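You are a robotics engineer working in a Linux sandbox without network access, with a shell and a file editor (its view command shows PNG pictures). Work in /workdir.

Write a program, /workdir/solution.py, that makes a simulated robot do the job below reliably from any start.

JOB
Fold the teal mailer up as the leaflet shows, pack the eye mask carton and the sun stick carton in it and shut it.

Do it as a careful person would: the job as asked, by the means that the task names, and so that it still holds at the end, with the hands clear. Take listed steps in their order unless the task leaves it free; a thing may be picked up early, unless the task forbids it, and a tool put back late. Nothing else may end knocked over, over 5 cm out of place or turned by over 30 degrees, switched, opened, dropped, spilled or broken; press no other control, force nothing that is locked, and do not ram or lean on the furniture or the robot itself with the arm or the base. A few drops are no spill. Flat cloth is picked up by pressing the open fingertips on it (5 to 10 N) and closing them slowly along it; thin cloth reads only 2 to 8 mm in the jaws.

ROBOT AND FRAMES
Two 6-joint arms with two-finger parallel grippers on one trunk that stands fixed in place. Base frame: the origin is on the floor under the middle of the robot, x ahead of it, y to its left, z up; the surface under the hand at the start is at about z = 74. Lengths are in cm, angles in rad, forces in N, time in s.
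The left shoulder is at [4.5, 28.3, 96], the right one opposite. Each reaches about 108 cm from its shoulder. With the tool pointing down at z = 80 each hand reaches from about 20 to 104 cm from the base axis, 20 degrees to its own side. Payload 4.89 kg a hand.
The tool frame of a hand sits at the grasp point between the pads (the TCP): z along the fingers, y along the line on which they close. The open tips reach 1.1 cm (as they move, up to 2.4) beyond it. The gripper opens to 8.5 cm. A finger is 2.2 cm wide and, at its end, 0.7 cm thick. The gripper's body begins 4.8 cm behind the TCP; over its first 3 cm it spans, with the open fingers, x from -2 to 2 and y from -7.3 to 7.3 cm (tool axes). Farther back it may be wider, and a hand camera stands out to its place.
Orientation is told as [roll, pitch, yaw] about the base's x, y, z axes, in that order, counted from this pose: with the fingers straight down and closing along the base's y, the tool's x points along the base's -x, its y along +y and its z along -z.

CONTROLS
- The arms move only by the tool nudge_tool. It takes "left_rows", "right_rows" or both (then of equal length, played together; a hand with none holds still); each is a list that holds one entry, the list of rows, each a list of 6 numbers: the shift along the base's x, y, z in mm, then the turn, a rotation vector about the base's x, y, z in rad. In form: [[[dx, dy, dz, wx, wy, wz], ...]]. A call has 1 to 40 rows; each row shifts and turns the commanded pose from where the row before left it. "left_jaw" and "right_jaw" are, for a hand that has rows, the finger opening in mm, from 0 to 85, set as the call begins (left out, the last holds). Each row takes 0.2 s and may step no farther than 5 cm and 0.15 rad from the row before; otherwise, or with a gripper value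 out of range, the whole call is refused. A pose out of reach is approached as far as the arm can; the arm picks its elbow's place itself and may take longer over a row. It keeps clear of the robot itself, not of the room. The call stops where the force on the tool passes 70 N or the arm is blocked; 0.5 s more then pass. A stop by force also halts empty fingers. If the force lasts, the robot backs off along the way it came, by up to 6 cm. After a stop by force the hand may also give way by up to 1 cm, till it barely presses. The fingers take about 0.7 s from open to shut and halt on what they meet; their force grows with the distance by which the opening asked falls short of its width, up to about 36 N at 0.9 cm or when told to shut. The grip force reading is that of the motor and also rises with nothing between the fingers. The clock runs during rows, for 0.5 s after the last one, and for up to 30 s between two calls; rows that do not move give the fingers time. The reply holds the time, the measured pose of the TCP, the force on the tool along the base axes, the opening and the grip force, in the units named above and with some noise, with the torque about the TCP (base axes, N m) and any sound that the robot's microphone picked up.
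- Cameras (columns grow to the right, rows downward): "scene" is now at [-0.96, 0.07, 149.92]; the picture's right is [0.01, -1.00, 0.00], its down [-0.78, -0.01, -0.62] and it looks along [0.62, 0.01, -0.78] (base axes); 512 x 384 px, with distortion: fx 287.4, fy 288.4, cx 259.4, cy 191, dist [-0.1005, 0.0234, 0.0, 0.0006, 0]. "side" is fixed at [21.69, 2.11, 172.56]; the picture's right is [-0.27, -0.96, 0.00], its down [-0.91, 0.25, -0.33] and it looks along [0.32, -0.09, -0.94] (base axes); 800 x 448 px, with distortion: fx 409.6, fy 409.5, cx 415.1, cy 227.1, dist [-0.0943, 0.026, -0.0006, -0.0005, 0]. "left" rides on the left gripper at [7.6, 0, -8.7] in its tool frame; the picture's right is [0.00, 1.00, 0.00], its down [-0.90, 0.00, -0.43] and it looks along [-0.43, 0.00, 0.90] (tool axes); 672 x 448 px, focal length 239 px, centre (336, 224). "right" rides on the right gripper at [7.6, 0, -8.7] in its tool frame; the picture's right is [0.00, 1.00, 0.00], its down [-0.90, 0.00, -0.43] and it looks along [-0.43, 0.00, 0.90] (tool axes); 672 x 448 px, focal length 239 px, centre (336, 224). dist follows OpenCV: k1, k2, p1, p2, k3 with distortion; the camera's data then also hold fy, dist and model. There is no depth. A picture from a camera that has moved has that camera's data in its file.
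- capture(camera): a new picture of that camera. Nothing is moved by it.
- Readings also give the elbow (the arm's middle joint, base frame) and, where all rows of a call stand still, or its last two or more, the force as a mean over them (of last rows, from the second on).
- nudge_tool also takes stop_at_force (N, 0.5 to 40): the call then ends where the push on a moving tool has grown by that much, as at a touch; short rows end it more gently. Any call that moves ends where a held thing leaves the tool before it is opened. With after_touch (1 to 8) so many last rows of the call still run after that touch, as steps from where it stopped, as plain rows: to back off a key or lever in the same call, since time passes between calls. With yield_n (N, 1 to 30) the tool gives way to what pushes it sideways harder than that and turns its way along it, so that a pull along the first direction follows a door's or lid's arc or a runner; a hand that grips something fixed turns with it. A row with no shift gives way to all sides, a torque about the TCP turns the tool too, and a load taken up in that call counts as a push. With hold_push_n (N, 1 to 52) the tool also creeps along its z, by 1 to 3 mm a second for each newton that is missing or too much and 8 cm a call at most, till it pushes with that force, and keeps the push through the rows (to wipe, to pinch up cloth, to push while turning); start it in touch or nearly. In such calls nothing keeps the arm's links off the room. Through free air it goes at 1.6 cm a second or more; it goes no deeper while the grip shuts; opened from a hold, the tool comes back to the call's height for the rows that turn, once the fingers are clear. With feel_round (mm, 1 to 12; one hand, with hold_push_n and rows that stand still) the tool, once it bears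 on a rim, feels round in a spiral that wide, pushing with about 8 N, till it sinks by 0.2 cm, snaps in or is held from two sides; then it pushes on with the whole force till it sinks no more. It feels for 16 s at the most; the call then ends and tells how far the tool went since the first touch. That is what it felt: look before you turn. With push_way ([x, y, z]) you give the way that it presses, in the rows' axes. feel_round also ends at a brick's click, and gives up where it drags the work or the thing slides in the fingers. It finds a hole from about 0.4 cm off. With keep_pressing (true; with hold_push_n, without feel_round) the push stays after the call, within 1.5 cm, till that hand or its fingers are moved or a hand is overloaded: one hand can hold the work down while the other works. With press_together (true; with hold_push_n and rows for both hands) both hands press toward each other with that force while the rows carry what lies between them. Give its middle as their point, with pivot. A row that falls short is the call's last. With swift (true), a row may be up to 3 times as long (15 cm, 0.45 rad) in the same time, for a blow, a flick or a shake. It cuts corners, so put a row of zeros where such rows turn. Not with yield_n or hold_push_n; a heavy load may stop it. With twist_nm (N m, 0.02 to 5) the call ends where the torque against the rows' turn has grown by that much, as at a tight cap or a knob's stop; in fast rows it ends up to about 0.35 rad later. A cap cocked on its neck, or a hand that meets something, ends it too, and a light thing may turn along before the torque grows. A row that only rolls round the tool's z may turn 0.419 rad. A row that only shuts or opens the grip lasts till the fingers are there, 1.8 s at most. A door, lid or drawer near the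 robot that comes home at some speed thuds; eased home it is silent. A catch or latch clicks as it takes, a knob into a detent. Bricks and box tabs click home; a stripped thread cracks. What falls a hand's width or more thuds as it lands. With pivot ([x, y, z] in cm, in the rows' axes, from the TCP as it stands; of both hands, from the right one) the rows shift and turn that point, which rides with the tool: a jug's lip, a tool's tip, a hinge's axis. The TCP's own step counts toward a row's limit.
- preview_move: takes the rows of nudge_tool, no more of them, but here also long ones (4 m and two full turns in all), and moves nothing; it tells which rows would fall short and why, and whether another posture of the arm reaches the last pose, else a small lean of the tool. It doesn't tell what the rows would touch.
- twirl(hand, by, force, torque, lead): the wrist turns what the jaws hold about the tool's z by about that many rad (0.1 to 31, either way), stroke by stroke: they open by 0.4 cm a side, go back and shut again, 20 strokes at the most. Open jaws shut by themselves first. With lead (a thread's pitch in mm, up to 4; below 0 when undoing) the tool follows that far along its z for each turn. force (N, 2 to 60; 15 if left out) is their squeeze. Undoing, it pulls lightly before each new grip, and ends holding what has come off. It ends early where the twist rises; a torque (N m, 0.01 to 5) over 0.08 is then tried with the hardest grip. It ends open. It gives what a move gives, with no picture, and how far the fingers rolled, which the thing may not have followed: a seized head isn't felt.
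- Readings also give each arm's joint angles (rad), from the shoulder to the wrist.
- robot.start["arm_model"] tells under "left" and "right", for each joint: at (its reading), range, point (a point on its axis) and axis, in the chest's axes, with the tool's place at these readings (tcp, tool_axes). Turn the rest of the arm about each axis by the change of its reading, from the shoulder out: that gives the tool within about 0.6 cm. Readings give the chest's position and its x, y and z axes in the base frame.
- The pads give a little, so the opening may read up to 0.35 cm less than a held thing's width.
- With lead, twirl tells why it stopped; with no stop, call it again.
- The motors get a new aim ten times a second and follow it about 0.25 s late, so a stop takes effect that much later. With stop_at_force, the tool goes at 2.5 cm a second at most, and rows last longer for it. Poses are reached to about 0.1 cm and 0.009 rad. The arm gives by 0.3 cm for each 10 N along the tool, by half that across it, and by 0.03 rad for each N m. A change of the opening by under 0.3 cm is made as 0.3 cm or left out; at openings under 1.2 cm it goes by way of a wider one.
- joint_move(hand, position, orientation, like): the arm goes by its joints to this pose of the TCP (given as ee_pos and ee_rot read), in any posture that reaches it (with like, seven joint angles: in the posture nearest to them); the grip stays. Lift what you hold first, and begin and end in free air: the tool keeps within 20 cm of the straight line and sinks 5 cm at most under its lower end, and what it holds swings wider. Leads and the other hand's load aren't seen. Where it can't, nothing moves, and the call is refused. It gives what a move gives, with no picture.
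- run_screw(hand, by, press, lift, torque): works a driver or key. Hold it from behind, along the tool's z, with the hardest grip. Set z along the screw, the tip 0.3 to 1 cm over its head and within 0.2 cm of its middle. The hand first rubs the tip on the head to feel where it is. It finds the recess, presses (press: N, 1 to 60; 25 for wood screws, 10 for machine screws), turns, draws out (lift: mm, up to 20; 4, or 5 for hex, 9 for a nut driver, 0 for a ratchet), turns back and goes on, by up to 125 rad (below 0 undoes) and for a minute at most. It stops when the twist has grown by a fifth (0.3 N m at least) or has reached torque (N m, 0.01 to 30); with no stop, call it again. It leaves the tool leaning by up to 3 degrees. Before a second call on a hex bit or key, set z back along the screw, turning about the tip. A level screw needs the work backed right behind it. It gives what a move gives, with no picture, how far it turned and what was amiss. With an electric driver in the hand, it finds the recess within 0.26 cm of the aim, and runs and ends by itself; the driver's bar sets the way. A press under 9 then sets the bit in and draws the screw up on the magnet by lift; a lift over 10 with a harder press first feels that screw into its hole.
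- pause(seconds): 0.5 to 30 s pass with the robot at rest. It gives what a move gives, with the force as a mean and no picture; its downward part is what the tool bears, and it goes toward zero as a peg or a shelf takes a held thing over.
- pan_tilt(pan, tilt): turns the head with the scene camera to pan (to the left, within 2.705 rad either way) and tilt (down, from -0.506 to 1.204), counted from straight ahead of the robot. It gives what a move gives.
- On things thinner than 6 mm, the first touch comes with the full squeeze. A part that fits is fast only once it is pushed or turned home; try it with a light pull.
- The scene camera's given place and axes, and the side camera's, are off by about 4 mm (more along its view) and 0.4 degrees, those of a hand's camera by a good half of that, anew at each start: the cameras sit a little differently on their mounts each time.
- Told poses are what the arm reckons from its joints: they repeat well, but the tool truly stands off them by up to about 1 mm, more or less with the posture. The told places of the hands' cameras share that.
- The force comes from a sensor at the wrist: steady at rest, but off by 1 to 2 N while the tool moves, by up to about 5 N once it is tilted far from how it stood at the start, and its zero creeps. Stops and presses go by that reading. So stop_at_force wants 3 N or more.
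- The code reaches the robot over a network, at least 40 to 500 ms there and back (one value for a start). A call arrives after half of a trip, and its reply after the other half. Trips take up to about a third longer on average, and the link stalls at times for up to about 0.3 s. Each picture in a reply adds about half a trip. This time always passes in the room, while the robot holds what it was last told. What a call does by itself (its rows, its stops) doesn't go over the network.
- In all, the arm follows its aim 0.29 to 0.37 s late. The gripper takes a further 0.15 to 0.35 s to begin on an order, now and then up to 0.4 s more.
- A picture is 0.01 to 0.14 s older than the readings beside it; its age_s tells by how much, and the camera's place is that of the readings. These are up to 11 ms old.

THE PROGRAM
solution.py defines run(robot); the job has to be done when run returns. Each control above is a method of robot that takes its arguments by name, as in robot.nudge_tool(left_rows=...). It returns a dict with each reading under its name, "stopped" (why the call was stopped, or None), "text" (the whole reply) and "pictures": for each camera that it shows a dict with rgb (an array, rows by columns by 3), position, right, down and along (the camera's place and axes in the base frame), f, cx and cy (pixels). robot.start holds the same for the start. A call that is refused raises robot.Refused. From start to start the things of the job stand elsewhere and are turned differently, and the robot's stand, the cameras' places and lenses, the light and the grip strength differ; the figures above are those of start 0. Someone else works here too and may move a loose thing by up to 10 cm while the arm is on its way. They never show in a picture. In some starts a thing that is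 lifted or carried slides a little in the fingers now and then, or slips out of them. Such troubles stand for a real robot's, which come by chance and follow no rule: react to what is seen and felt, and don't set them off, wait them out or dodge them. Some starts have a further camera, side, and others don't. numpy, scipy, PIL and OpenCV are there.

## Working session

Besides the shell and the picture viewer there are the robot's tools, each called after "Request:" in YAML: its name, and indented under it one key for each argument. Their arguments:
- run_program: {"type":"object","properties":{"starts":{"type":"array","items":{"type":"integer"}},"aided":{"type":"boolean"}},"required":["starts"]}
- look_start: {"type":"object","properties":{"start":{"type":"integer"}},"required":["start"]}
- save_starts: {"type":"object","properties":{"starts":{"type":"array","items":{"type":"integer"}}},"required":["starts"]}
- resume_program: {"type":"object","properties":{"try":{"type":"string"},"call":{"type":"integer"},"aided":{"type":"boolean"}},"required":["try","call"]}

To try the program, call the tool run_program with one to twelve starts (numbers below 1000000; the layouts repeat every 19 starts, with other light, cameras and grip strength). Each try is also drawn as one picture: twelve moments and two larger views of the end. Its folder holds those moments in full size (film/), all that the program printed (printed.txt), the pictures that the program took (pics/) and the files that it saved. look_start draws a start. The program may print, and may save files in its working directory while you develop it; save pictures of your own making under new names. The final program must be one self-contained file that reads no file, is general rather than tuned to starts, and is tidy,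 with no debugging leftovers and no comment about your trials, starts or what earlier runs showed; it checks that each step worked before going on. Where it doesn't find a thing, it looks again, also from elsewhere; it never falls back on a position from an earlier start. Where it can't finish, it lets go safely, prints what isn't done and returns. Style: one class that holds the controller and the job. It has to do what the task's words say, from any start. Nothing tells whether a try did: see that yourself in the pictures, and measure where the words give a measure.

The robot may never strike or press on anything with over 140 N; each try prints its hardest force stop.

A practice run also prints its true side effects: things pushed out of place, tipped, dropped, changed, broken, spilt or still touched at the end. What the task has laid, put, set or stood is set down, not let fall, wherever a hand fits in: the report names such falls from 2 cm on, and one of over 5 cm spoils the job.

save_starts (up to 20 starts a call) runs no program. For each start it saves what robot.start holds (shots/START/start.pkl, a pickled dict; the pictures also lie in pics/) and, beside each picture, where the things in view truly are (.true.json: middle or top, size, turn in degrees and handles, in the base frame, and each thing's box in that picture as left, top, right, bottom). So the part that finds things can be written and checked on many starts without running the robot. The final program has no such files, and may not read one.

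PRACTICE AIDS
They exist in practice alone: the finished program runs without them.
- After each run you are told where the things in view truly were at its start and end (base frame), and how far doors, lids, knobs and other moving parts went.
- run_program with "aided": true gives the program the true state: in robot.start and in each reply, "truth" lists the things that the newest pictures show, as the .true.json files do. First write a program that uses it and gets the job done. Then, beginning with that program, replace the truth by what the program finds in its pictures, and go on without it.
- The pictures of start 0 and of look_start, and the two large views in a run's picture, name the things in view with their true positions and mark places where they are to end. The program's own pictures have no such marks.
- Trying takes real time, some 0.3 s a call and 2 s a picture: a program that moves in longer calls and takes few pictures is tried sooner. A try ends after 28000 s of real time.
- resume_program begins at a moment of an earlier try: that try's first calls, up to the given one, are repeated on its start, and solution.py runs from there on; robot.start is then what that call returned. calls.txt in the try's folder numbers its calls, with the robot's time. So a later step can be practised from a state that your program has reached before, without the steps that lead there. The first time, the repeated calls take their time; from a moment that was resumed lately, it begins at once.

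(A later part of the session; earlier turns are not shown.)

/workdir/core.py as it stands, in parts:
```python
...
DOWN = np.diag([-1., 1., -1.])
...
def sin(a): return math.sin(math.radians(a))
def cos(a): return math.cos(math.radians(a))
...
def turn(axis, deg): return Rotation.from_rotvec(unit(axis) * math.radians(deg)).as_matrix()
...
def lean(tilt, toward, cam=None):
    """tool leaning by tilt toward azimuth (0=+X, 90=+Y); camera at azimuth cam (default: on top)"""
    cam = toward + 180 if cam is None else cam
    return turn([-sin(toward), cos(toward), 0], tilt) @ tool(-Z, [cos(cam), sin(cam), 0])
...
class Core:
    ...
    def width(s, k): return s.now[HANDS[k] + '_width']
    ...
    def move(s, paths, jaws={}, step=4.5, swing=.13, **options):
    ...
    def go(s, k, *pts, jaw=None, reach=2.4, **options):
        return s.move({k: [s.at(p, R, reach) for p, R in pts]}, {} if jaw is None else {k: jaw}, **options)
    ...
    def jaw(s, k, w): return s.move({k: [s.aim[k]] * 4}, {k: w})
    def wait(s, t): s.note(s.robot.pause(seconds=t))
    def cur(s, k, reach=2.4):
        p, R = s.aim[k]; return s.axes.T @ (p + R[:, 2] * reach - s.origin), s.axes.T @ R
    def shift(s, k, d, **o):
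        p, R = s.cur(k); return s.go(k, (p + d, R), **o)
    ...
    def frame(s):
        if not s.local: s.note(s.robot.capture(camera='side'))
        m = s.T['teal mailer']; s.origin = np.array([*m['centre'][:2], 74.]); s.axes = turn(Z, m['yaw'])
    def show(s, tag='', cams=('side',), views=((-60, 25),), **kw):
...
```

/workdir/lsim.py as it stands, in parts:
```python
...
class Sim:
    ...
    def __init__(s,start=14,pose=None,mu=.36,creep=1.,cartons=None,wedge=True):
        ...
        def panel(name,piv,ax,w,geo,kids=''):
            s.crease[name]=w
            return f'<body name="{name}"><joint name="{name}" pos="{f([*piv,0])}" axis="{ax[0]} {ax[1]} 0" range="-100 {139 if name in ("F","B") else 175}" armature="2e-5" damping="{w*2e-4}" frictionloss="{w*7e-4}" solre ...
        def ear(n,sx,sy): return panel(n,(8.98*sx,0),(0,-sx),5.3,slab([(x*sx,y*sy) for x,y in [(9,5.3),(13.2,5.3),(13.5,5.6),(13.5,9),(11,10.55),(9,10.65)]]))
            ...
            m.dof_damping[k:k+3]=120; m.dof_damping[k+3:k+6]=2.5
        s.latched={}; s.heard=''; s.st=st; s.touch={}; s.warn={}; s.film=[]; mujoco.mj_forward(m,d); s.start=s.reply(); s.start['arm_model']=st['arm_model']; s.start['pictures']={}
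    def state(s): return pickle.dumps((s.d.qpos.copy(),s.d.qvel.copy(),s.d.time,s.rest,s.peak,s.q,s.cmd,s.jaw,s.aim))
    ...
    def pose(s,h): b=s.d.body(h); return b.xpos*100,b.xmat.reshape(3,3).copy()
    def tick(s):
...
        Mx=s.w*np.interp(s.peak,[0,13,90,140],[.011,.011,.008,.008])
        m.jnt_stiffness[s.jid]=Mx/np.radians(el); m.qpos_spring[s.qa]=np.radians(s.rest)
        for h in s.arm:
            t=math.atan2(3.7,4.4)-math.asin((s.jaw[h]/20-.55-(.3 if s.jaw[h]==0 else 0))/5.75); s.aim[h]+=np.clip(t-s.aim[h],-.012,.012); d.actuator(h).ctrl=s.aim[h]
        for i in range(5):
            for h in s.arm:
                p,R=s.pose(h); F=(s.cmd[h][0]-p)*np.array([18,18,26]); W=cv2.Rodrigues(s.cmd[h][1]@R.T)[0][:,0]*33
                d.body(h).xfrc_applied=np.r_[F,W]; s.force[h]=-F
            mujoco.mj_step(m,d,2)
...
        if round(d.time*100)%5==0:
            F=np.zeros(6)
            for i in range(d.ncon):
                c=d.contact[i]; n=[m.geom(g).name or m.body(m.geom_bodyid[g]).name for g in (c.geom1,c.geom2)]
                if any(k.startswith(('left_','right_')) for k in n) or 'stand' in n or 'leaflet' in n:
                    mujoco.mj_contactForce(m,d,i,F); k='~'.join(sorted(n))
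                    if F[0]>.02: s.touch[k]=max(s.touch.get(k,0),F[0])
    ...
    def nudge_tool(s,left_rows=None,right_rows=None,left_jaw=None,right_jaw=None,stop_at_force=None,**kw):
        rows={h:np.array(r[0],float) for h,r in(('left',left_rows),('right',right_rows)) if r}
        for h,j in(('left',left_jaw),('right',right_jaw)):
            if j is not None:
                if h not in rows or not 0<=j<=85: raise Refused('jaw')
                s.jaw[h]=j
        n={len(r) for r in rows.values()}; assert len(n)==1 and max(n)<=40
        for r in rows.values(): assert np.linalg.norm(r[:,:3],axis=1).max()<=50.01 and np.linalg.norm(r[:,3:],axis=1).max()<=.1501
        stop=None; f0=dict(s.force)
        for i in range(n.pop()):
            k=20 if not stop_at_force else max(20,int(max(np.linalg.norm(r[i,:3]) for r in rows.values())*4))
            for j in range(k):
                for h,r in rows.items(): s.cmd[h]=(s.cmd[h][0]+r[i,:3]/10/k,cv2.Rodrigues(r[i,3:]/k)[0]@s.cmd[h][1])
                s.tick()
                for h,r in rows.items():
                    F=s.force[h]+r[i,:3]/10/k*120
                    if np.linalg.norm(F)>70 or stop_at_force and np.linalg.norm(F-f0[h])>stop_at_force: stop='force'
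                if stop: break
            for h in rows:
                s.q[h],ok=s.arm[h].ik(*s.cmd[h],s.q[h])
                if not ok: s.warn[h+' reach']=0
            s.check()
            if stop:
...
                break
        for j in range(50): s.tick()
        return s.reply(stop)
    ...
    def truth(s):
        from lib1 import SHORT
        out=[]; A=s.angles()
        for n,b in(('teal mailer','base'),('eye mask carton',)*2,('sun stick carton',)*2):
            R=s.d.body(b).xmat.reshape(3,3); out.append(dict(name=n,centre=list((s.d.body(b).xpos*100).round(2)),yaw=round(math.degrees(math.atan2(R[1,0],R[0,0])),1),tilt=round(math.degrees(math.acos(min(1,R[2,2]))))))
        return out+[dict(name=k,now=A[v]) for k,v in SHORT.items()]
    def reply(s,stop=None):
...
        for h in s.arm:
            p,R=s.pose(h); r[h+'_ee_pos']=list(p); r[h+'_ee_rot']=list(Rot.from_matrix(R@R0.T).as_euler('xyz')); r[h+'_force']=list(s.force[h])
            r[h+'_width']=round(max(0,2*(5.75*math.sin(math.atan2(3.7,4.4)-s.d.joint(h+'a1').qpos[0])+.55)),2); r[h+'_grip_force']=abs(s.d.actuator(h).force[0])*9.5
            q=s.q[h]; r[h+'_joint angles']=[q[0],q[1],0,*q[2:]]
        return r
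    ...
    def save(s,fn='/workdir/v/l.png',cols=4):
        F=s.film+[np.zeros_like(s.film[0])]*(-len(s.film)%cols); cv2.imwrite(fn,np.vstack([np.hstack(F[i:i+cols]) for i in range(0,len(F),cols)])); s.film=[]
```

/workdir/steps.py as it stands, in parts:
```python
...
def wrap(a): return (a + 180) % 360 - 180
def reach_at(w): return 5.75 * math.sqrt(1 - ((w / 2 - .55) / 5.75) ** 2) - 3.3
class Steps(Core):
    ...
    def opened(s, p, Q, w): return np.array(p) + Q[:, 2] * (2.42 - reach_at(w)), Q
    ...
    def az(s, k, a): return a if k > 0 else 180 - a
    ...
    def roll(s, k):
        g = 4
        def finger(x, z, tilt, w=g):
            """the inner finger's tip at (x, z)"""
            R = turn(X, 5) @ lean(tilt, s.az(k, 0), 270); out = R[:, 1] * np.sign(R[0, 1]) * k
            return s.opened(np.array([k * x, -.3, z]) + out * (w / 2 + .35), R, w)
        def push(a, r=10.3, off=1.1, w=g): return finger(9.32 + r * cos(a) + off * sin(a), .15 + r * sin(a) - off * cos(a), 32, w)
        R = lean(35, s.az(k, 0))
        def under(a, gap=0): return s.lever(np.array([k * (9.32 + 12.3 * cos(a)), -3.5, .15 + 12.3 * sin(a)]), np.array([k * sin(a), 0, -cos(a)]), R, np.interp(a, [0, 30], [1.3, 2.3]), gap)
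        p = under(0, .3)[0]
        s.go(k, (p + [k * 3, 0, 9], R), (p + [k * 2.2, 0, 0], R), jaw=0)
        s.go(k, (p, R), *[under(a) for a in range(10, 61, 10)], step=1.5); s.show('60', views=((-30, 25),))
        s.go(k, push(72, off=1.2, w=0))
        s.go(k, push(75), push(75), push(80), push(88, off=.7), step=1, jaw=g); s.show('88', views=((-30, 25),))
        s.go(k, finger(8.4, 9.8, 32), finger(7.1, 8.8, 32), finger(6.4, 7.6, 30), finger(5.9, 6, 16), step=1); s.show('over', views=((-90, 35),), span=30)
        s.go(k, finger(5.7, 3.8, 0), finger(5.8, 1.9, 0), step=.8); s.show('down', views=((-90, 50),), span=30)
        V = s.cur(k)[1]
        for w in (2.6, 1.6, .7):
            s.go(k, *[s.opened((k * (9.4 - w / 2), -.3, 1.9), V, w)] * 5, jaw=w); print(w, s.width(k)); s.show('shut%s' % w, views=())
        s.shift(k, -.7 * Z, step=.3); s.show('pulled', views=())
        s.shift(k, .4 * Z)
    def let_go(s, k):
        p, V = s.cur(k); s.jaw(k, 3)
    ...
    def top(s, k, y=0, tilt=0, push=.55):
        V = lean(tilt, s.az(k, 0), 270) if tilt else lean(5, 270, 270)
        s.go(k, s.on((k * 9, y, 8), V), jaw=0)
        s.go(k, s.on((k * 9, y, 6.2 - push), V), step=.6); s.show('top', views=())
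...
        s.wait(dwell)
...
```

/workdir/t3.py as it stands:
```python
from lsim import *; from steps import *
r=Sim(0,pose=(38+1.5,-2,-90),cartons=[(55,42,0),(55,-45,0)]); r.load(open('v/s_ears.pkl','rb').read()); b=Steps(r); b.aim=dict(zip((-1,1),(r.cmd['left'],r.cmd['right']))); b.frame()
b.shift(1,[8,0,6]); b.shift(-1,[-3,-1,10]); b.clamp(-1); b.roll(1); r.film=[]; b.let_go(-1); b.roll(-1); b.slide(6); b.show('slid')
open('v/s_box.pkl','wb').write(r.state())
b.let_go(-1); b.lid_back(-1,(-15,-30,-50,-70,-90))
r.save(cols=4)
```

```bash
cd /workdir
python - <<'E'
s=open('lsim.py').read()
a=s.index("        m,d=s.m,s.d; th=np.degrees(d.qpos[s.qa]); s.peak"); b=s.index("        m.jnt_stiffness[s.jid]")
s=s[:a]+'''        m,d=s.m,s.d; th=np.degrees(d.qpos[s.qa]); s.peak=np.maximum(s.peak,abs(th))
        el=np.maximum(13,s.peak-.52*(s.peak-9)-np.clip(s.peak-100,0,40)*.08)
        s.rest=np.clip(s.rest,th-el,th+el)
        s.rest+=np.sign(th)*np.maximum(0,.60*abs(th)-np.sign(th)*s.rest)*(abs(th)>25)*.01/4*s.creep
        Mx=s.w*np.interp(s.peak,[0,13,90,140],[.011,.011,.008,.008])
'''+s[b:]
s=s.replace('range="-100 139"','range="-100 {139 if name in "FB" else 175}"'.replace('"FB"',"('F','B')").replace("('F','B')",'("F","B")'))
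# latch
s=s.replace("        if round(d.time*100)%5==0:","""        for side in 'RL':
            A=[th[s.names.index(side+c)] for c in 'oti']
            if not s.latched.get(side) and abs(A[0]-90)<4 and abs(A[1]-90)<9 and abs(A[1]+A[2]-180)<2:
                s.latched[side]=A; s.heard='heard: click'
        for side,A in s.latched.items():
            for c,a in zip('oti',A): m.jnt_range[m.joint(side+c).id]=np.radians([a-.3,a+.3])
        if round(d.time*100)%5==0:""")
s=s.replace("s.st=st; s.touch={}","s.latched={}; s.heard=''; s.st=st; s.touch={}")
s=s.replace("r=dict(clock=s.d.time,stopped=stop,text='',truth=s.truth(),pictures={})","r=dict(clock=s.d.time,stopped=stop,text=s.heard,truth=s.truth(),pictures={}); s.heard=''")
s=s.replace("                for h in rows: s.cmd[h]=s.pose(h)","                for h in s.arm: s.cmd[h]=s.pose(h)")
open('lsim.py','w').write(s)

s=open('steps.py').read()
s+='''    def pinch(s, k, y=-3, tilt=15):
        V = lean(tilt, 270, 270); up = -V[:, 2]; p = np.array([k * 8.98, y + .6, 2.2])
        s.go(k, s.opened(p + up * 9, V, 3), s.opened(p + up * 5.5, V, 3), jaw=3); s.go(k, s.opened(p, V, 3), step=2.5)
        s.jaw(k, 0); s.shift(k, -.25 * Z); s.show('pinch', views=())
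    def unpinch(s, k):
        s.shift(k, .25 * Z); s.jaw(k, 3); p, V = s.cur(k); s.go(k, (p - V[:, 2] * 6.5, V))
    def wing(s, k, dwell=6):
        R = lean(62, s.az(k, 0)); g = 5
        def push(w, d=3.7, gap=0):
            n = np.array([k * sin(w), cos(w), 0]); p = np.array([k * (8.2 + d * cos(w)), 5 - d * sin(w), 11.6])
            return s.opened(p + n * (1.1 * abs(R[:, 0] @ n) + .35 * abs(n[1]) + .15 + gap) + Y * (g / 2 + .35), R, g)
        p = push(0, gap=2)[0]
        s.go(k, (p + [k * 10, -6, 6], R), (p + [k * 6, 0, 1], R), (p, R), jaw=g)
        s.go(k, *[push(w) for w in range(0, 61, 20)], step=1.5); s.show('w60', views=((-90, 70),), at=(k * 6, 3, 10))
        s.go(k, *[push(w) for w in (80, 100, 115)], s.opened((k * 5, 4.4, 11.6), R, g), step=1.2); s.show('w140', views=((-90, 70),), at=(k * 6, 3, 10))
        s.go(k, *[s.opened((k * 5, 4.4, 11.6), R, 1.3)] * 4, jaw=1.3); s.show('w165', views=((-90, 70),), at=(k * 6, 3, 10)); print(s.width(k))
        s.wait(dwell)
        s.go(k, *[s.opened((k * 5, 4.4, 11.6), R, 1.3)] * 3, push(115), push(95), push(70), (push(70)[0] + [k * 5, 0, 2], R), jaw=g, step=1.5); s.show('rel', views=((-90, 70),), at=(k * 6, 3, 10))
    def lid_point(s, lid, along, tuck=0, out=0):
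        return np.array([0, 4.95, 6.07]) + turn(X, lid) @ Z * along + turn(X, lid + tuck) @ Z * out
    def tuck(s, k):
        R = lean(20, s.az(k, 0), s.az(k, 0))
        def grip(lid, t, r=3.2): return s.lid_point(lid, 9.45, t, r) + X * k * 2.5, turn(X, lid + t) @ R
        s.go(k, (s.cur(k)[0] * [1, 1, 0] + Z * 23, s.cur(k)[1]), s.opened(*grip(-1, 0, 8), 4), jaw=4); s.go(k, s.opened(*grip(-1, 0), 4), step=2.5); s.jaw(k, 0); s.show('tuck', views=((0, 10),), at=(0, 5, 12))
        s.go(k, *[grip(-70 * f, 108 * f) for f in np.linspace(.1, 1, 10)]); s.show('bent', views=((0, 10),), at=(0, 5, 12))
        s.go(k, *[grip(-70 + 33 * f, 108 - 48 * f) for f in np.linspace(.25, 1, 4)]); s.jaw(k, 4)
        s.go(k, s.opened(*grip(-37, 60, 9), 4)); s.show('rel', views=((0, 10),), at=(0, 5, 12))
    def pack(s, k, name, w, y, z, depth=1.3):
        t = s.T[name]; p = np.array([*t['centre'][:2], 74 + reach_at(w) + 1.8 - depth]); a = (t['yaw'] + 90 * k + 110 - 20 * k) % 180 - 90 * k - 110 + 20 * k
        a = min((wrap(t['yaw']), wrap(t['yaw'] + 180)), key=lambda a: abs(wrap(a - 90 * k))); R = turn(Z, a) @ DOWN
        s.move({k: [(p + 20 * Z, R), (p + 3 * Z, R)]}, {k: w + 2.5}); s.move({k: [(p, R)]}, step=1.5); s.jaw(k, w - .6)
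        V = lean(0, 0, s.az(k, 0))
        s.move({k: [(p + 8 * Z, R)]}); s.go(k, s.opened((k * 3, -2.5, 9.5), V, w), s.opened((0, y, 8.5), V, w)); s.go(k, s.opened((0, y, z), V, w), step=1.2); s.show('low', views=((180, 10),))
        s.jaw(k, w + .5); s.go(k, s.opened((0, y, 8), V, w), s.opened((k * 16, -4, 12), V, w)); s.show('packed', views=((-90, 50),))
    def bear(s, k, y=-1.5):
        H = lean(38, s.az(k, 0), 270); p = np.array([k * (9.25 - .53), y, 6.2 + .42])
        s.go(k, (p + [k * 6, -2, 5], H), (p + 1.2 * Z, H), jaw=0); s.go(k, (p - 1.1 * Z, H), step=.6); s.show('bear', views=((-90, 10),))
    def shut(s, k):
        g = 5; x = -k * X
        def straddle(lid, t, r=3.2):
            b = s.lid_point(lid, 9.45, t, r) + turn(X, lid + t) @ Y * .15; u = turn(X, lid) @ Z; h = s.lid_point(lid, 0) + turn(X, lid) @ Y * .15
            along = (b - h) @ u; a = h + u * (along - math.sqrt(g * g - np.sum((b - h - u * along) ** 2)))
            return s.opened((a + b) / 2 + x, turn(X, math.degrees(math.atan2((a - b)[2], (a - b)[1]))) @ lean(0, 0, s.az(k, 0)), g)
        R = turn(X, -45) @ lean(0, 0, s.az(k, 0))
        def behind(lid, gap=0): return s.opened(s.lid_point(lid, 9.45) + turn(X, lid) @ Y * (.4 + gap) + R[:, 2] * 1.2 + turn(X, -45) @ Y * g / 2 * 0 + x, R, g)
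        V = ((0, 10),) if k < 0 else ((0, 10),); kw = dict(views=V, at=(0, 2, 10), span=36)
        p, Q = straddle(-12, 58)
        s.go(k, ((k * 16, 8, 24), lean(0, 0, s.az(k, 0))), (np.array([-k, 19, 19]), Q), (np.array([-k, 16, 14.5]), Q), jaw=g); s.show('behind', **kw)
        s.go(k, (p, Q), step=1.5); s.show('-12', **kw)
        s.go(k, straddle(0, 60), straddle(10, 62), straddle(20, 70), step=1.5); s.show('20', **kw)
        s.go(k, straddle(25, 85), straddle(30, 100), straddle(35, 109), step=1); s.show('35', **kw)
        s.go(k, straddle(45, 110), straddle(54, 110), step=1); s.show('54', **kw)
        s.go(k, straddle(60, 110), straddle(65, 108), step=.6); s.show('65', **kw)
        p, Q = s.cur(k); V = lean(0, 0, s.az(k, 0))
        def press(lid, along, tilt): 
            Q = turn(X, -tilt) @ V; return s.opened(s.lid_point(lid, along) + turn(X, lid) @ Y * .15 - turn(X, -tilt) @ Y * g / 2 + x, Q, g)
        s.go(k, press(66, 4.6, 5), press(70, 4.6, 25), press(78, 4.6, 25), step=.8); s.show('78', **kw)
        s.shift(-k, 2 * Z); s.shift(-k, [-k * 8, -2, 5])
        s.go(k, press(85, 4.6, 15), press(95, 4.6, 5), step=.5); s.show('95', **kw); s.wait(8)
        s.shift(k, 1.5 * Z, step=.4); s.shift(k, 9 * Z); s.show('shut', **kw); s.wait(5); s.show('later', views=((-60, 30),))
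'''
open('steps.py','w').write(s)
E
cat > t4.py <<'E'
from lsim import *; from steps import *
def load(fn):
    r=Sim(0,pose=(38+1.5,-2,-90),cartons=[(55,42,0),(55,-45,0)]); r.load(open(fn,'rb').read()); b=Steps(r); b.aim=dict(zip((-1,1),(r.cmd['left'],r.cmd['right']))); b.frame(); return r,b
if __name__=='__main__':
    r,b=load('v/s_box.pkl')
    b.unpinch(-1); b.top(-1); b.shift(-1,3*Z); b.shift(-1,[-8,0,3]); b.wing(-1); b.pinch(-1); b.unpinch(1); b.top(1); b.shift(1,3*Z); b.shift(1,[8,0,3]); b.wing(1); b.tuck(1)
    open('v/s_creased.pkl','wb').write(r.state()); r.save(cols=4)
E
cat > f.sh <<'E'
sed -E 's/ (RFe|LFe|RBe|LBe|Ri|Rt|Ro|Li|Lt|Lo)=[0-9-]+//g' | cut -c1-260
E
python t4.py | sh f.sh
```

```text
## top t178 (45.3 -2.1 74.2) -90.7/0 F=86 B=86 | Ro~r.bpad:5.5 Ri~r.apad:4.8 Lo~l.apad:5.0 Li~l.bpad:5.0 Lt~l.apad:7.6 Lt~l.bpad:8.4 | 
## w60 t185 (44.5 -2.2 74.2) -86.4/0 F=86 Lw=27 lid=3 B=91 | Ro~r.bpad:15.4 Ri~r.apad:11.1 Lt~l.apad:2.7 Lt~l.bpad:3.4 Lw~l.aknuck:4.2 lid~r.box:3.1 r.box~tuck:0.1 | 
## w140 t187 (45.4 -2.1 74.2) -91.3/1 F=86 Lw=121 lid=-2 B=85 | lid~r.box:3.2 Lw~l.aknuck:3.4 Ro~r.bpad:17.1 Ri~r.apad:11.1 Lw~l.apad:5.4 l.bpad~lid:0.8 l.blink~lid:0.7 | 
## w165 t188 (45.3 -2.1 74.2) -90.5/0 F=86 Lw=164 lid=2 B=89 | Ro~r.bpad:9.5 Ri~r.apad:9.1 l.bpad~lid:3.1 Lw~l.apad:4.1 | 
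1.35
## rel t197 (45.3 -2.1 74.2) -90.7/0 F=86 Lw=103 B=85 | l.bpad~lid:1.5 Lw~l.apad:1.8 Ro~r.bpad:7.4 Ri~r.apad:7.4 | 
## pinch t204 (45.3 -2.1 74.2) -90.7/0 F=86 Lw=103 B=86 | Ro~r.bpad:5.5 Ri~r.apad:4.8 F~l.blink:24.0 Lo~l.apad:13.7 Li~l.bpad:26.9 | 
## top t209 (45.3 -2.1 74.2) -90.7/0 F=86 Lw=102 B=86 | F~l.blink:11.3 Ro~r.bpad:5.2 Ri~r.apad:4.8 Lo~l.apad:12.0 Li~l.bpad:25.0 Rt~r.apad:8.2 Rt~r.bpad:8.2 | 
## w60 t217 (45.3 -2.1 74.2) -91.2/1 F=86 Rw=47 Lw=103 lid=5 B=91 | F~l.blink:11.3 Rt~r.apad:2.8 Rt~r.bpad:2.8 Lo~l.apad:12.7 Li~l.bpad:31.3 Rw~r.bknuck:2.7 Lw~l.box:3.7 Rw~r.bpad:3.4 | 
## w140 t219 (45.4 -2.0 74.2) -90.4/0 F=86 Rw=122 Lw=103 lid=-3 B=85 | F~l.blink:12.3 Rw~r.bpad:3.3 Lw~l.box:2.9 Lo~l.apad:12.5 Li~l.bpad:29.1 lid~r.alink:0.6 | 
## w165 t220 (45.3 -2.1 74.2) -90.9/0 F=86 Rw=164 Lw=103 lid=2 B=88 | F~l.blink:11.6 lid~r.alink:4.0 Rw~r.bpad:7.2 Lo~l.apad:12.3 Li~l.bpad:27.7 lid~r.apad:4.1 | 
1.35
## rel t229 (45.4 -2.1 74.2) -90.7/0 F=86 Rw=103 Lw=102 B=88 | F~l.blink:12.2 lid~r.apad:2.3 Rw~r.bpad:1.7 Lo~l.apad:12.1 Li~l.bpad:27.6 | 
## tuck t238 (45.4 -2.1 74.2) -90.7/0 F=85 Rw=103 Lw=102 lid=2 B=88 | F~l.blink:11.4 Lo~l.apad:11.4 Li~l.bpad:26.1 r.bpad~tuck:9.8 r.apad~tuck:22.9 | 
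## bent t240 (45.4 -2.1 74.2) -90.9/0 F=85 tuck=106 Rw=103 Lw=102 lid=-67 B=89 | F~l.blink:11.9 r.apad~tuck:23.6 r.bpad~tuck:27.4 Lo~l.apad:11.7 Li~l.bpad:26.6 | 
## rel t244 (45.5 -2.1 74.2) -90.7/0 F=85 tuck=58 Rw=103 Lw=102 lid=-33 B=88 | F~l.blink:12.0 r.apad~tuck:16.2 r.bpad~tuck:10.3 Lo~l.apad:11.5 Li~l.bpad:27.1 | 
```

View /workdir/v/l.png

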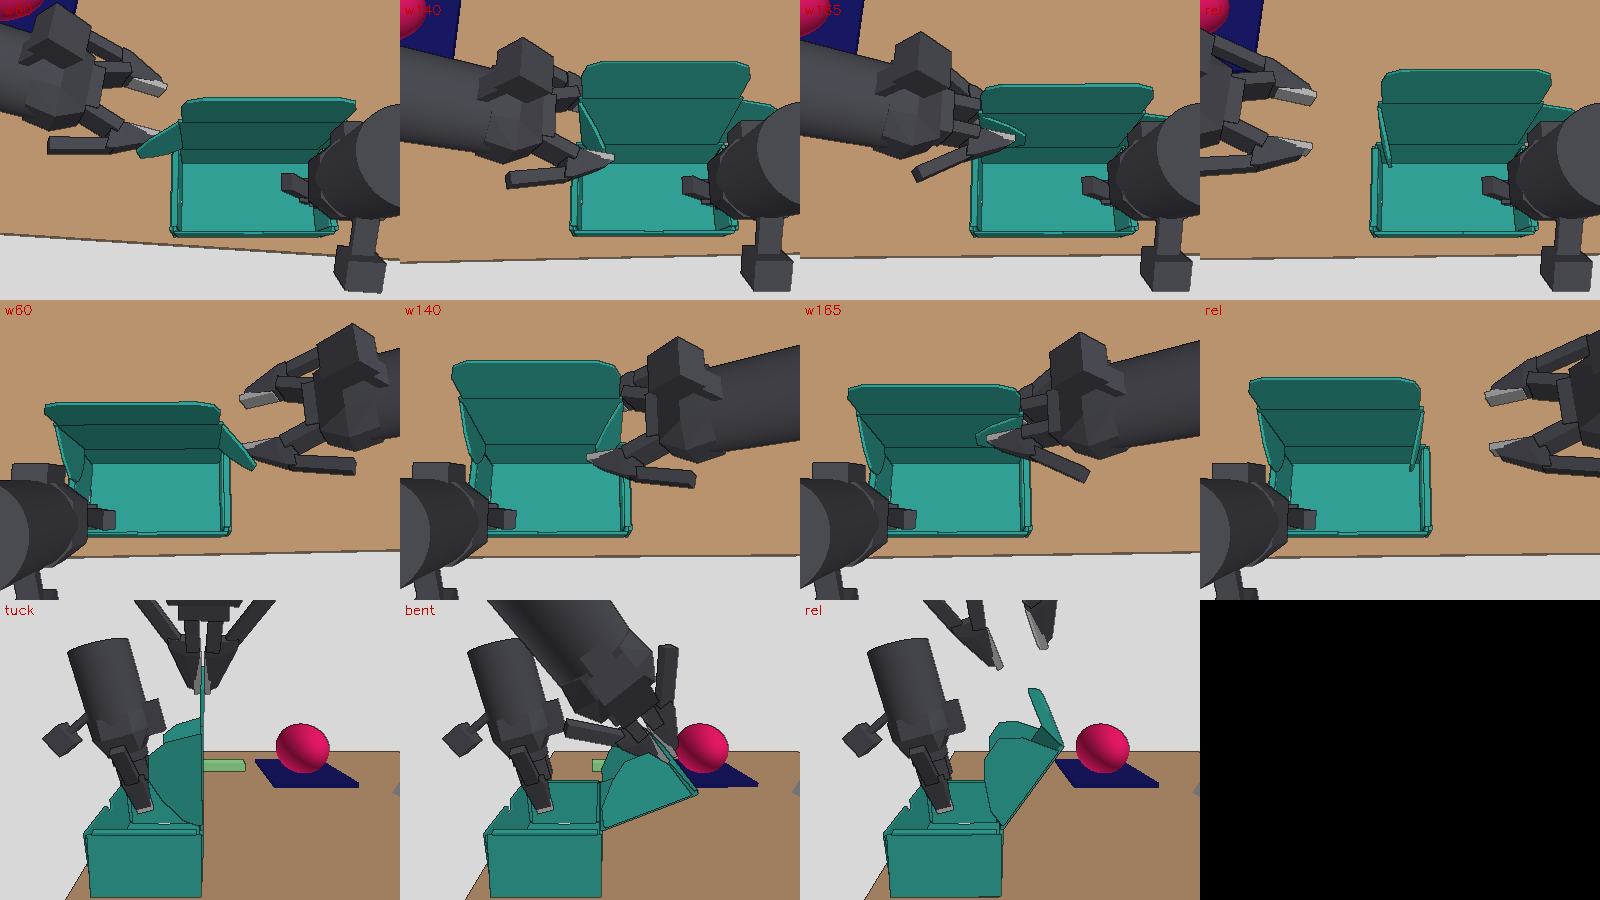

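```bash
cd /workdir; python - <<'E'
s=open('steps.py').read()
s=s.replace("def pinch(s, k, y=-3, tilt=15):","def pinch(s, k, y=-1.6, tilt=15):").replace("p = np.array([k * 8.98, y + .6, 2.2])","p = np.array([k * 8.98, y, 3])")
s=s.replace("""            n = np.array([k * sin(w), cos(w), 0]); p = np.array([k * (8.2 + d * cos(w)), 5 - d * sin(w), 11.6])
            return s.opened(p + n * (1.1 * abs(R[:, 0] @ n) + .35 * abs(n[1]) + .15 + gap) + Y * (g / 2 + .35), R, g)
        p = push(0, gap=2)[0]
        s.go(k, (p + [k * 10, -6, 6], R), (p + [k * 6, 0, 1], R), (p, R), jaw=g)""","""            n = np.array([k * sin(w), cos(w), 0]); p = np.array([k * (8.2 + d * cos(w)), 5 - d * sin(w), 11.6])
            Q = turn(Z, k * np.interp(w, [0, 80], [30, 0])) @ R; back = Q[:, 1] * np.sign(Q[1, 1])
            return s.opened(p + n * (1.1 * abs(Q[:, 0] @ n) + .35 * abs(back @ n) + .15 + gap) + back * (g / 2 + .35), Q, g)
        p, Q = push(0, gap=2)
        s.go(k, (p + [k * 10, -6, 5], R), (p + [k * 7, 0, 1], R), (p, Q), jaw=g)""")
s=s.replace("s.shift(k, .4 * Z)\n","s.shift(k, .4 * Z, jaw=0)\n")
open('steps.py','w').write(s)
E
python t3.py >/dev/null; python t4.py | sh f.sh
cat > t5.py <<'E'
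from t4 import *
r,b=load('v/s_creased.pkl')
b.go(1,((22,0,25),lean(0,0,0)),((25,-5,18),lean(0,0,270))); b.unpinch(-1); b.shift(-1,[-8,0,4]); b.frame()
b.pack(-1,'eye mask carton',5.2,-.4,2.4); b.frame(); b.pack(1,'sun stick carton',3,-.3,2.7); b.frame()
open('v/s_packed.pkl','wb').write(r.state()); print(b.T['eye mask carton'],b.T['sun stick carton'])
b.bear(-1); b.shut(1); r.save(cols=4)
E
python t5.py | sh f.sh
```

```text
## top t178 (45.3 -2.0 74.2) -90.7/0 F=86 B=86 | Ro~r.bpad:17.5 Ri~r.apad:18.1 Lo~l.apad:17.0 Li~l.bpad:18.3 Lt~l.apad:8.4 Lt~l.bpad:8.4 | 
## w60 t187 (45.1 -2.2 74.2) -90.0/0 F=86 Lw=43 lid=4 B=91 | Ro~r.bpad:14.9 Ri~r.apad:18.2 Lt~l.apad:2.9 Lt~l.bpad:2.9 Lw~l.aknuck:2.5 r.box~tuck:0.5 lid~r.box:1.8 Lw~l.apad:3.2 Rw~r.box:0.2 | 
## w140 t189 (45.4 -2.1 74.2) -91.1/0 F=86 Lw=121 lid=-3 B=85 | lid~r.box:1.5 Lw~l.apad:3.7 Ro~r.bpad:13.5 Ri~r.apad:18.0 | 
## w165 t190 (45.2 -2.1 74.2) -90.5/0 F=86 Lw=164 lid=2 B=88 | Lw~l.apad:3.2 Ro~r.bpad:13.8 Ri~r.apad:17.0 l.bpad~lid:4.7 | 
1.35
## rel t199 (45.3 -2.1 74.2) -90.7/0 F=86 Lw=102 B=87 | l.bpad~lid:1.6 Lw~l.apad:1.9 Ro~r.bpad:14.2 Ri~r.apad:13.5 | 
## pinch t206 (45.3 -2.1 74.2) -90.7/0 F=86 Lw=102 B=87 | Ro~r.bpad:12.4 Ri~r.apad:12.4 Lo~l.apad:15.7 Li~l.bpad:24.6 | 
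## top t211 (45.3 -2.1 74.2) -90.7/0 F=86 Lw=102 B=86 | Ro~r.bpad:14.1 Ri~r.apad:10.5 Lo~l.apad:17.4 Li~l.bpad:22.7 Ri~r.bpad:5.8 | 
## w60 t220 (45.1 -2.0 74.2) -91.1/0 F=86 Rw=50 Lw=103 lid=3 B=90 | Ri~r.apad:3.4 Ri~r.bpad:1.3 Lo~l.apad:14.0 Li~l.bpad:29.2 Rw~r.bknuck:2.5 Lw~l.box:3.2 Rw~r.bpad:3.1 | 
## w140 t222 (45.4 -2.0 74.2) -90.2/0 F=86 Rw=121 Lw=103 lid=-2 B=85 | Rw~r.bpad:2.8 Lw~l.box:2.9 Lo~l.apad:15.0 Li~l.bpad:25.0 lid~r.apad:0.9 lid~r.alink:1.5 | 
## w165 t223 (45.3 -2.1 74.2) -90.7/0 F=86 Rw=164 Lw=103 B=89 | lid~r.alink:6.4 Rw~r.bpad:9.2 Lo~l.apad:16.4 Li~l.bpad:31.6 lid~r.apad:3.6 | 
1.34
## rel t232 (45.2 -2.1 74.2) -90.7/0 F=85 Rw=103 Lw=102 B=85 | lid~r.apad:2.4 Rw~r.bpad:1.8 Lo~l.apad:14.5 Li~l.bpad:23.8 | 
## tuck t241 (45.1 -2.1 74.2) -90.7/0 F=85 Rw=102 Lw=102 lid=2 B=88 | Lo~l.apad:15.1 Li~l.bpad:25.6 r.bpad~tuck:8.9 r.apad~tuck:8.8 | 
## bent t243 (44.9 -2.1 74.3) -90.9/1 F=85 tuck=106 Rw=102 Lw=102 lid=-62 B=85 | r.apad~tuck:23.1 r.bpad~tuck:31.4 Lo~l.apad:14.0 Li~l.bpad:25.9 | 
## rel t247 (45.0 -2.1 74.2) -90.7/1 F=86 tuck=57 Rw=102 Lw=102 lid=-29 B=85 | r.apad~tuck:17.6 r.bpad~tuck:16.5 Lo~l.apad:14.4 Li~l.bpad:25.5 | 
## low t266 (44.4 -3.0 74.2) -91.6/0 F=85 tuck=57 Rw=102 Lw=103 lid=-30 B=85 | Lo~l.apad:14.0 Li~l.bpad:27.4 eye mask carton~l.apad:8.6 eye mask carton~l.bpad:8.6 F~l.bknuck:0.9 | 
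## packed t269 (44.3 -3.0 74.2) -91.0/0 F=85 tuck=56 Rw=102 Lw=103 lid=-30 B=85 | F~l.bknuck:6.0 eye mask carton~l.apad:4.8 eye mask carton~l.bpad:4.8 l.aknuck~lid:6.0 B~l.aknuck:0.2 | 
## low t279 (44.3 -3.0 74.2) -91.0/0 F=85 tuck=56 Rw=101 Lw=102 lid=-30 B=85 | r.apad~sun stick carton:7.7 r.bpad~sun stick carton:7.7 | 
## packed t282 (44.3 -3.0 74.2) -91.0/0 F=85 tuck=56 Rw=101 Lw=102 lid=-30 B=85 | r.apad~sun stick carton:4.1 r.bpad~sun stick carton:4.1 | 
{'name': 'eye mask carton', 'centre': [np.float64(44.35), np.float64(-2.03), np.float64(75.2)], 'yaw': -90.6, 'tilt': 0} {'name': 'sun stick carton', 'centre': [np.float64(44.04), np.float64(-3.03), np.float64(77.0)], 'yaw': 89.0, 'tilt': 0}
## bear t287 (44.3 -3.0 74.2) -91.0/0 F=85 tuck=56 Rw=101 Lw=102 lid=-30 B=85 | Lt~l.apad:7.9 Lt~l.bpad:4.7 | 
## behind t291 (44.3 -3.0 74.2) -91.0/0 F=86 tuck=56 Rw=101 Lw=102 lid=-30 B=85 | Lt~l.apad:7.4 Lt~l.bpad:4.8 | !right reach 0.00 !right joint2 -0.08
## -12 t293 (44.3 -3.0 74.2) -91.0/0 F=86 tuck=59 Rw=101 Lw=102 lid=-14 B=91 | Lt~l.apad:7.3 Lt~l.bpad:4.8 r.apad~tuck:0.4 | !right reach 0.00 !right joint2 -0.86
## 20 t294 (44.3 -3.0 74.2) -91.0/0 F=86 tuck=73 Rw=107 Lw=102 lid=17 B=91 | r.apad~tuck:0.8 Lt~l.apad:7.3 Lt~l.bpad:4.8 lid~r.bpad:1.6 | !right joint2 -1.56 !right table -0.73
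## 35 t296 (44.3 -3.0 74.2) -91.0/0 F=88 tuck=110 Rw=131 Lw=102 lid=28 B=91 | lid~r.bpad:7.0 r.apad~tuck:1.9 Lt~l.apad:7.3 Lt~l.bpad:4.8 | !right table -5.30 !right joint2 -1.81
## 54 t297 (44.3 -3.0 74.2) -91.0/0 F=89 tuck=111 Rw=157 Lw=102 lid=49 B=91 | lid~r.bpad:4.7 r.apad~tuck:1.8 Lt~l.apad:7.2 Lt~l.bpad:4.7 | !right table -10.23 !right joint2 -2.06
## 65 t299 (44.3 -3.0 74.2) -91.0/0 F=89 tuck=111 Rw=162 Lw=102 lid=57 B=91 | lid~r.bpad:5.1 r.apad~tuck:3.0 Lt~l.apad:7.3 Lt~l.bpad:4.7 | !right table -13.89 !right joint2 -2.18
## 78 t300 (44.3 -3.0 74.2) -91.0/0 F=87 tuck=103 Rw=166 Lw=102 lid=66 B=91 | lid~r.bpad:10.2 r.apad~tuck:5.4 Lt~l.apad:7.2 Lt~l.bpad:4.7 | !right table -12.11 !right joint2 -2.12
## 95 t304 (44.3 -3.0 74.2) -91.0/0 F=87 tuck=94 Rw=167 Lw=102 lid=85 B=91 | lid~r.bpad:10.8 Lt~l.apad:5.8 Lt~l.bpad:3.4 lid~r.apad:8.1 | !right table -11.01 !right joint2 -2.01
## shut t314 (44.3 -3.0 74.2) -91.0/0 F=89 tuck=93 Rw=164 Lw=101 lid=86 B=91 | lid~r.apad:0.2 lid~r.bpad:8.3 | !right table -10.70 !right joint2 -2.00
## later t319 (44.3 -3.0 74.2) -91.0/0 F=88 tuck=96 Rw=162 Lw=101 lid=82 B=91 |  | 
```

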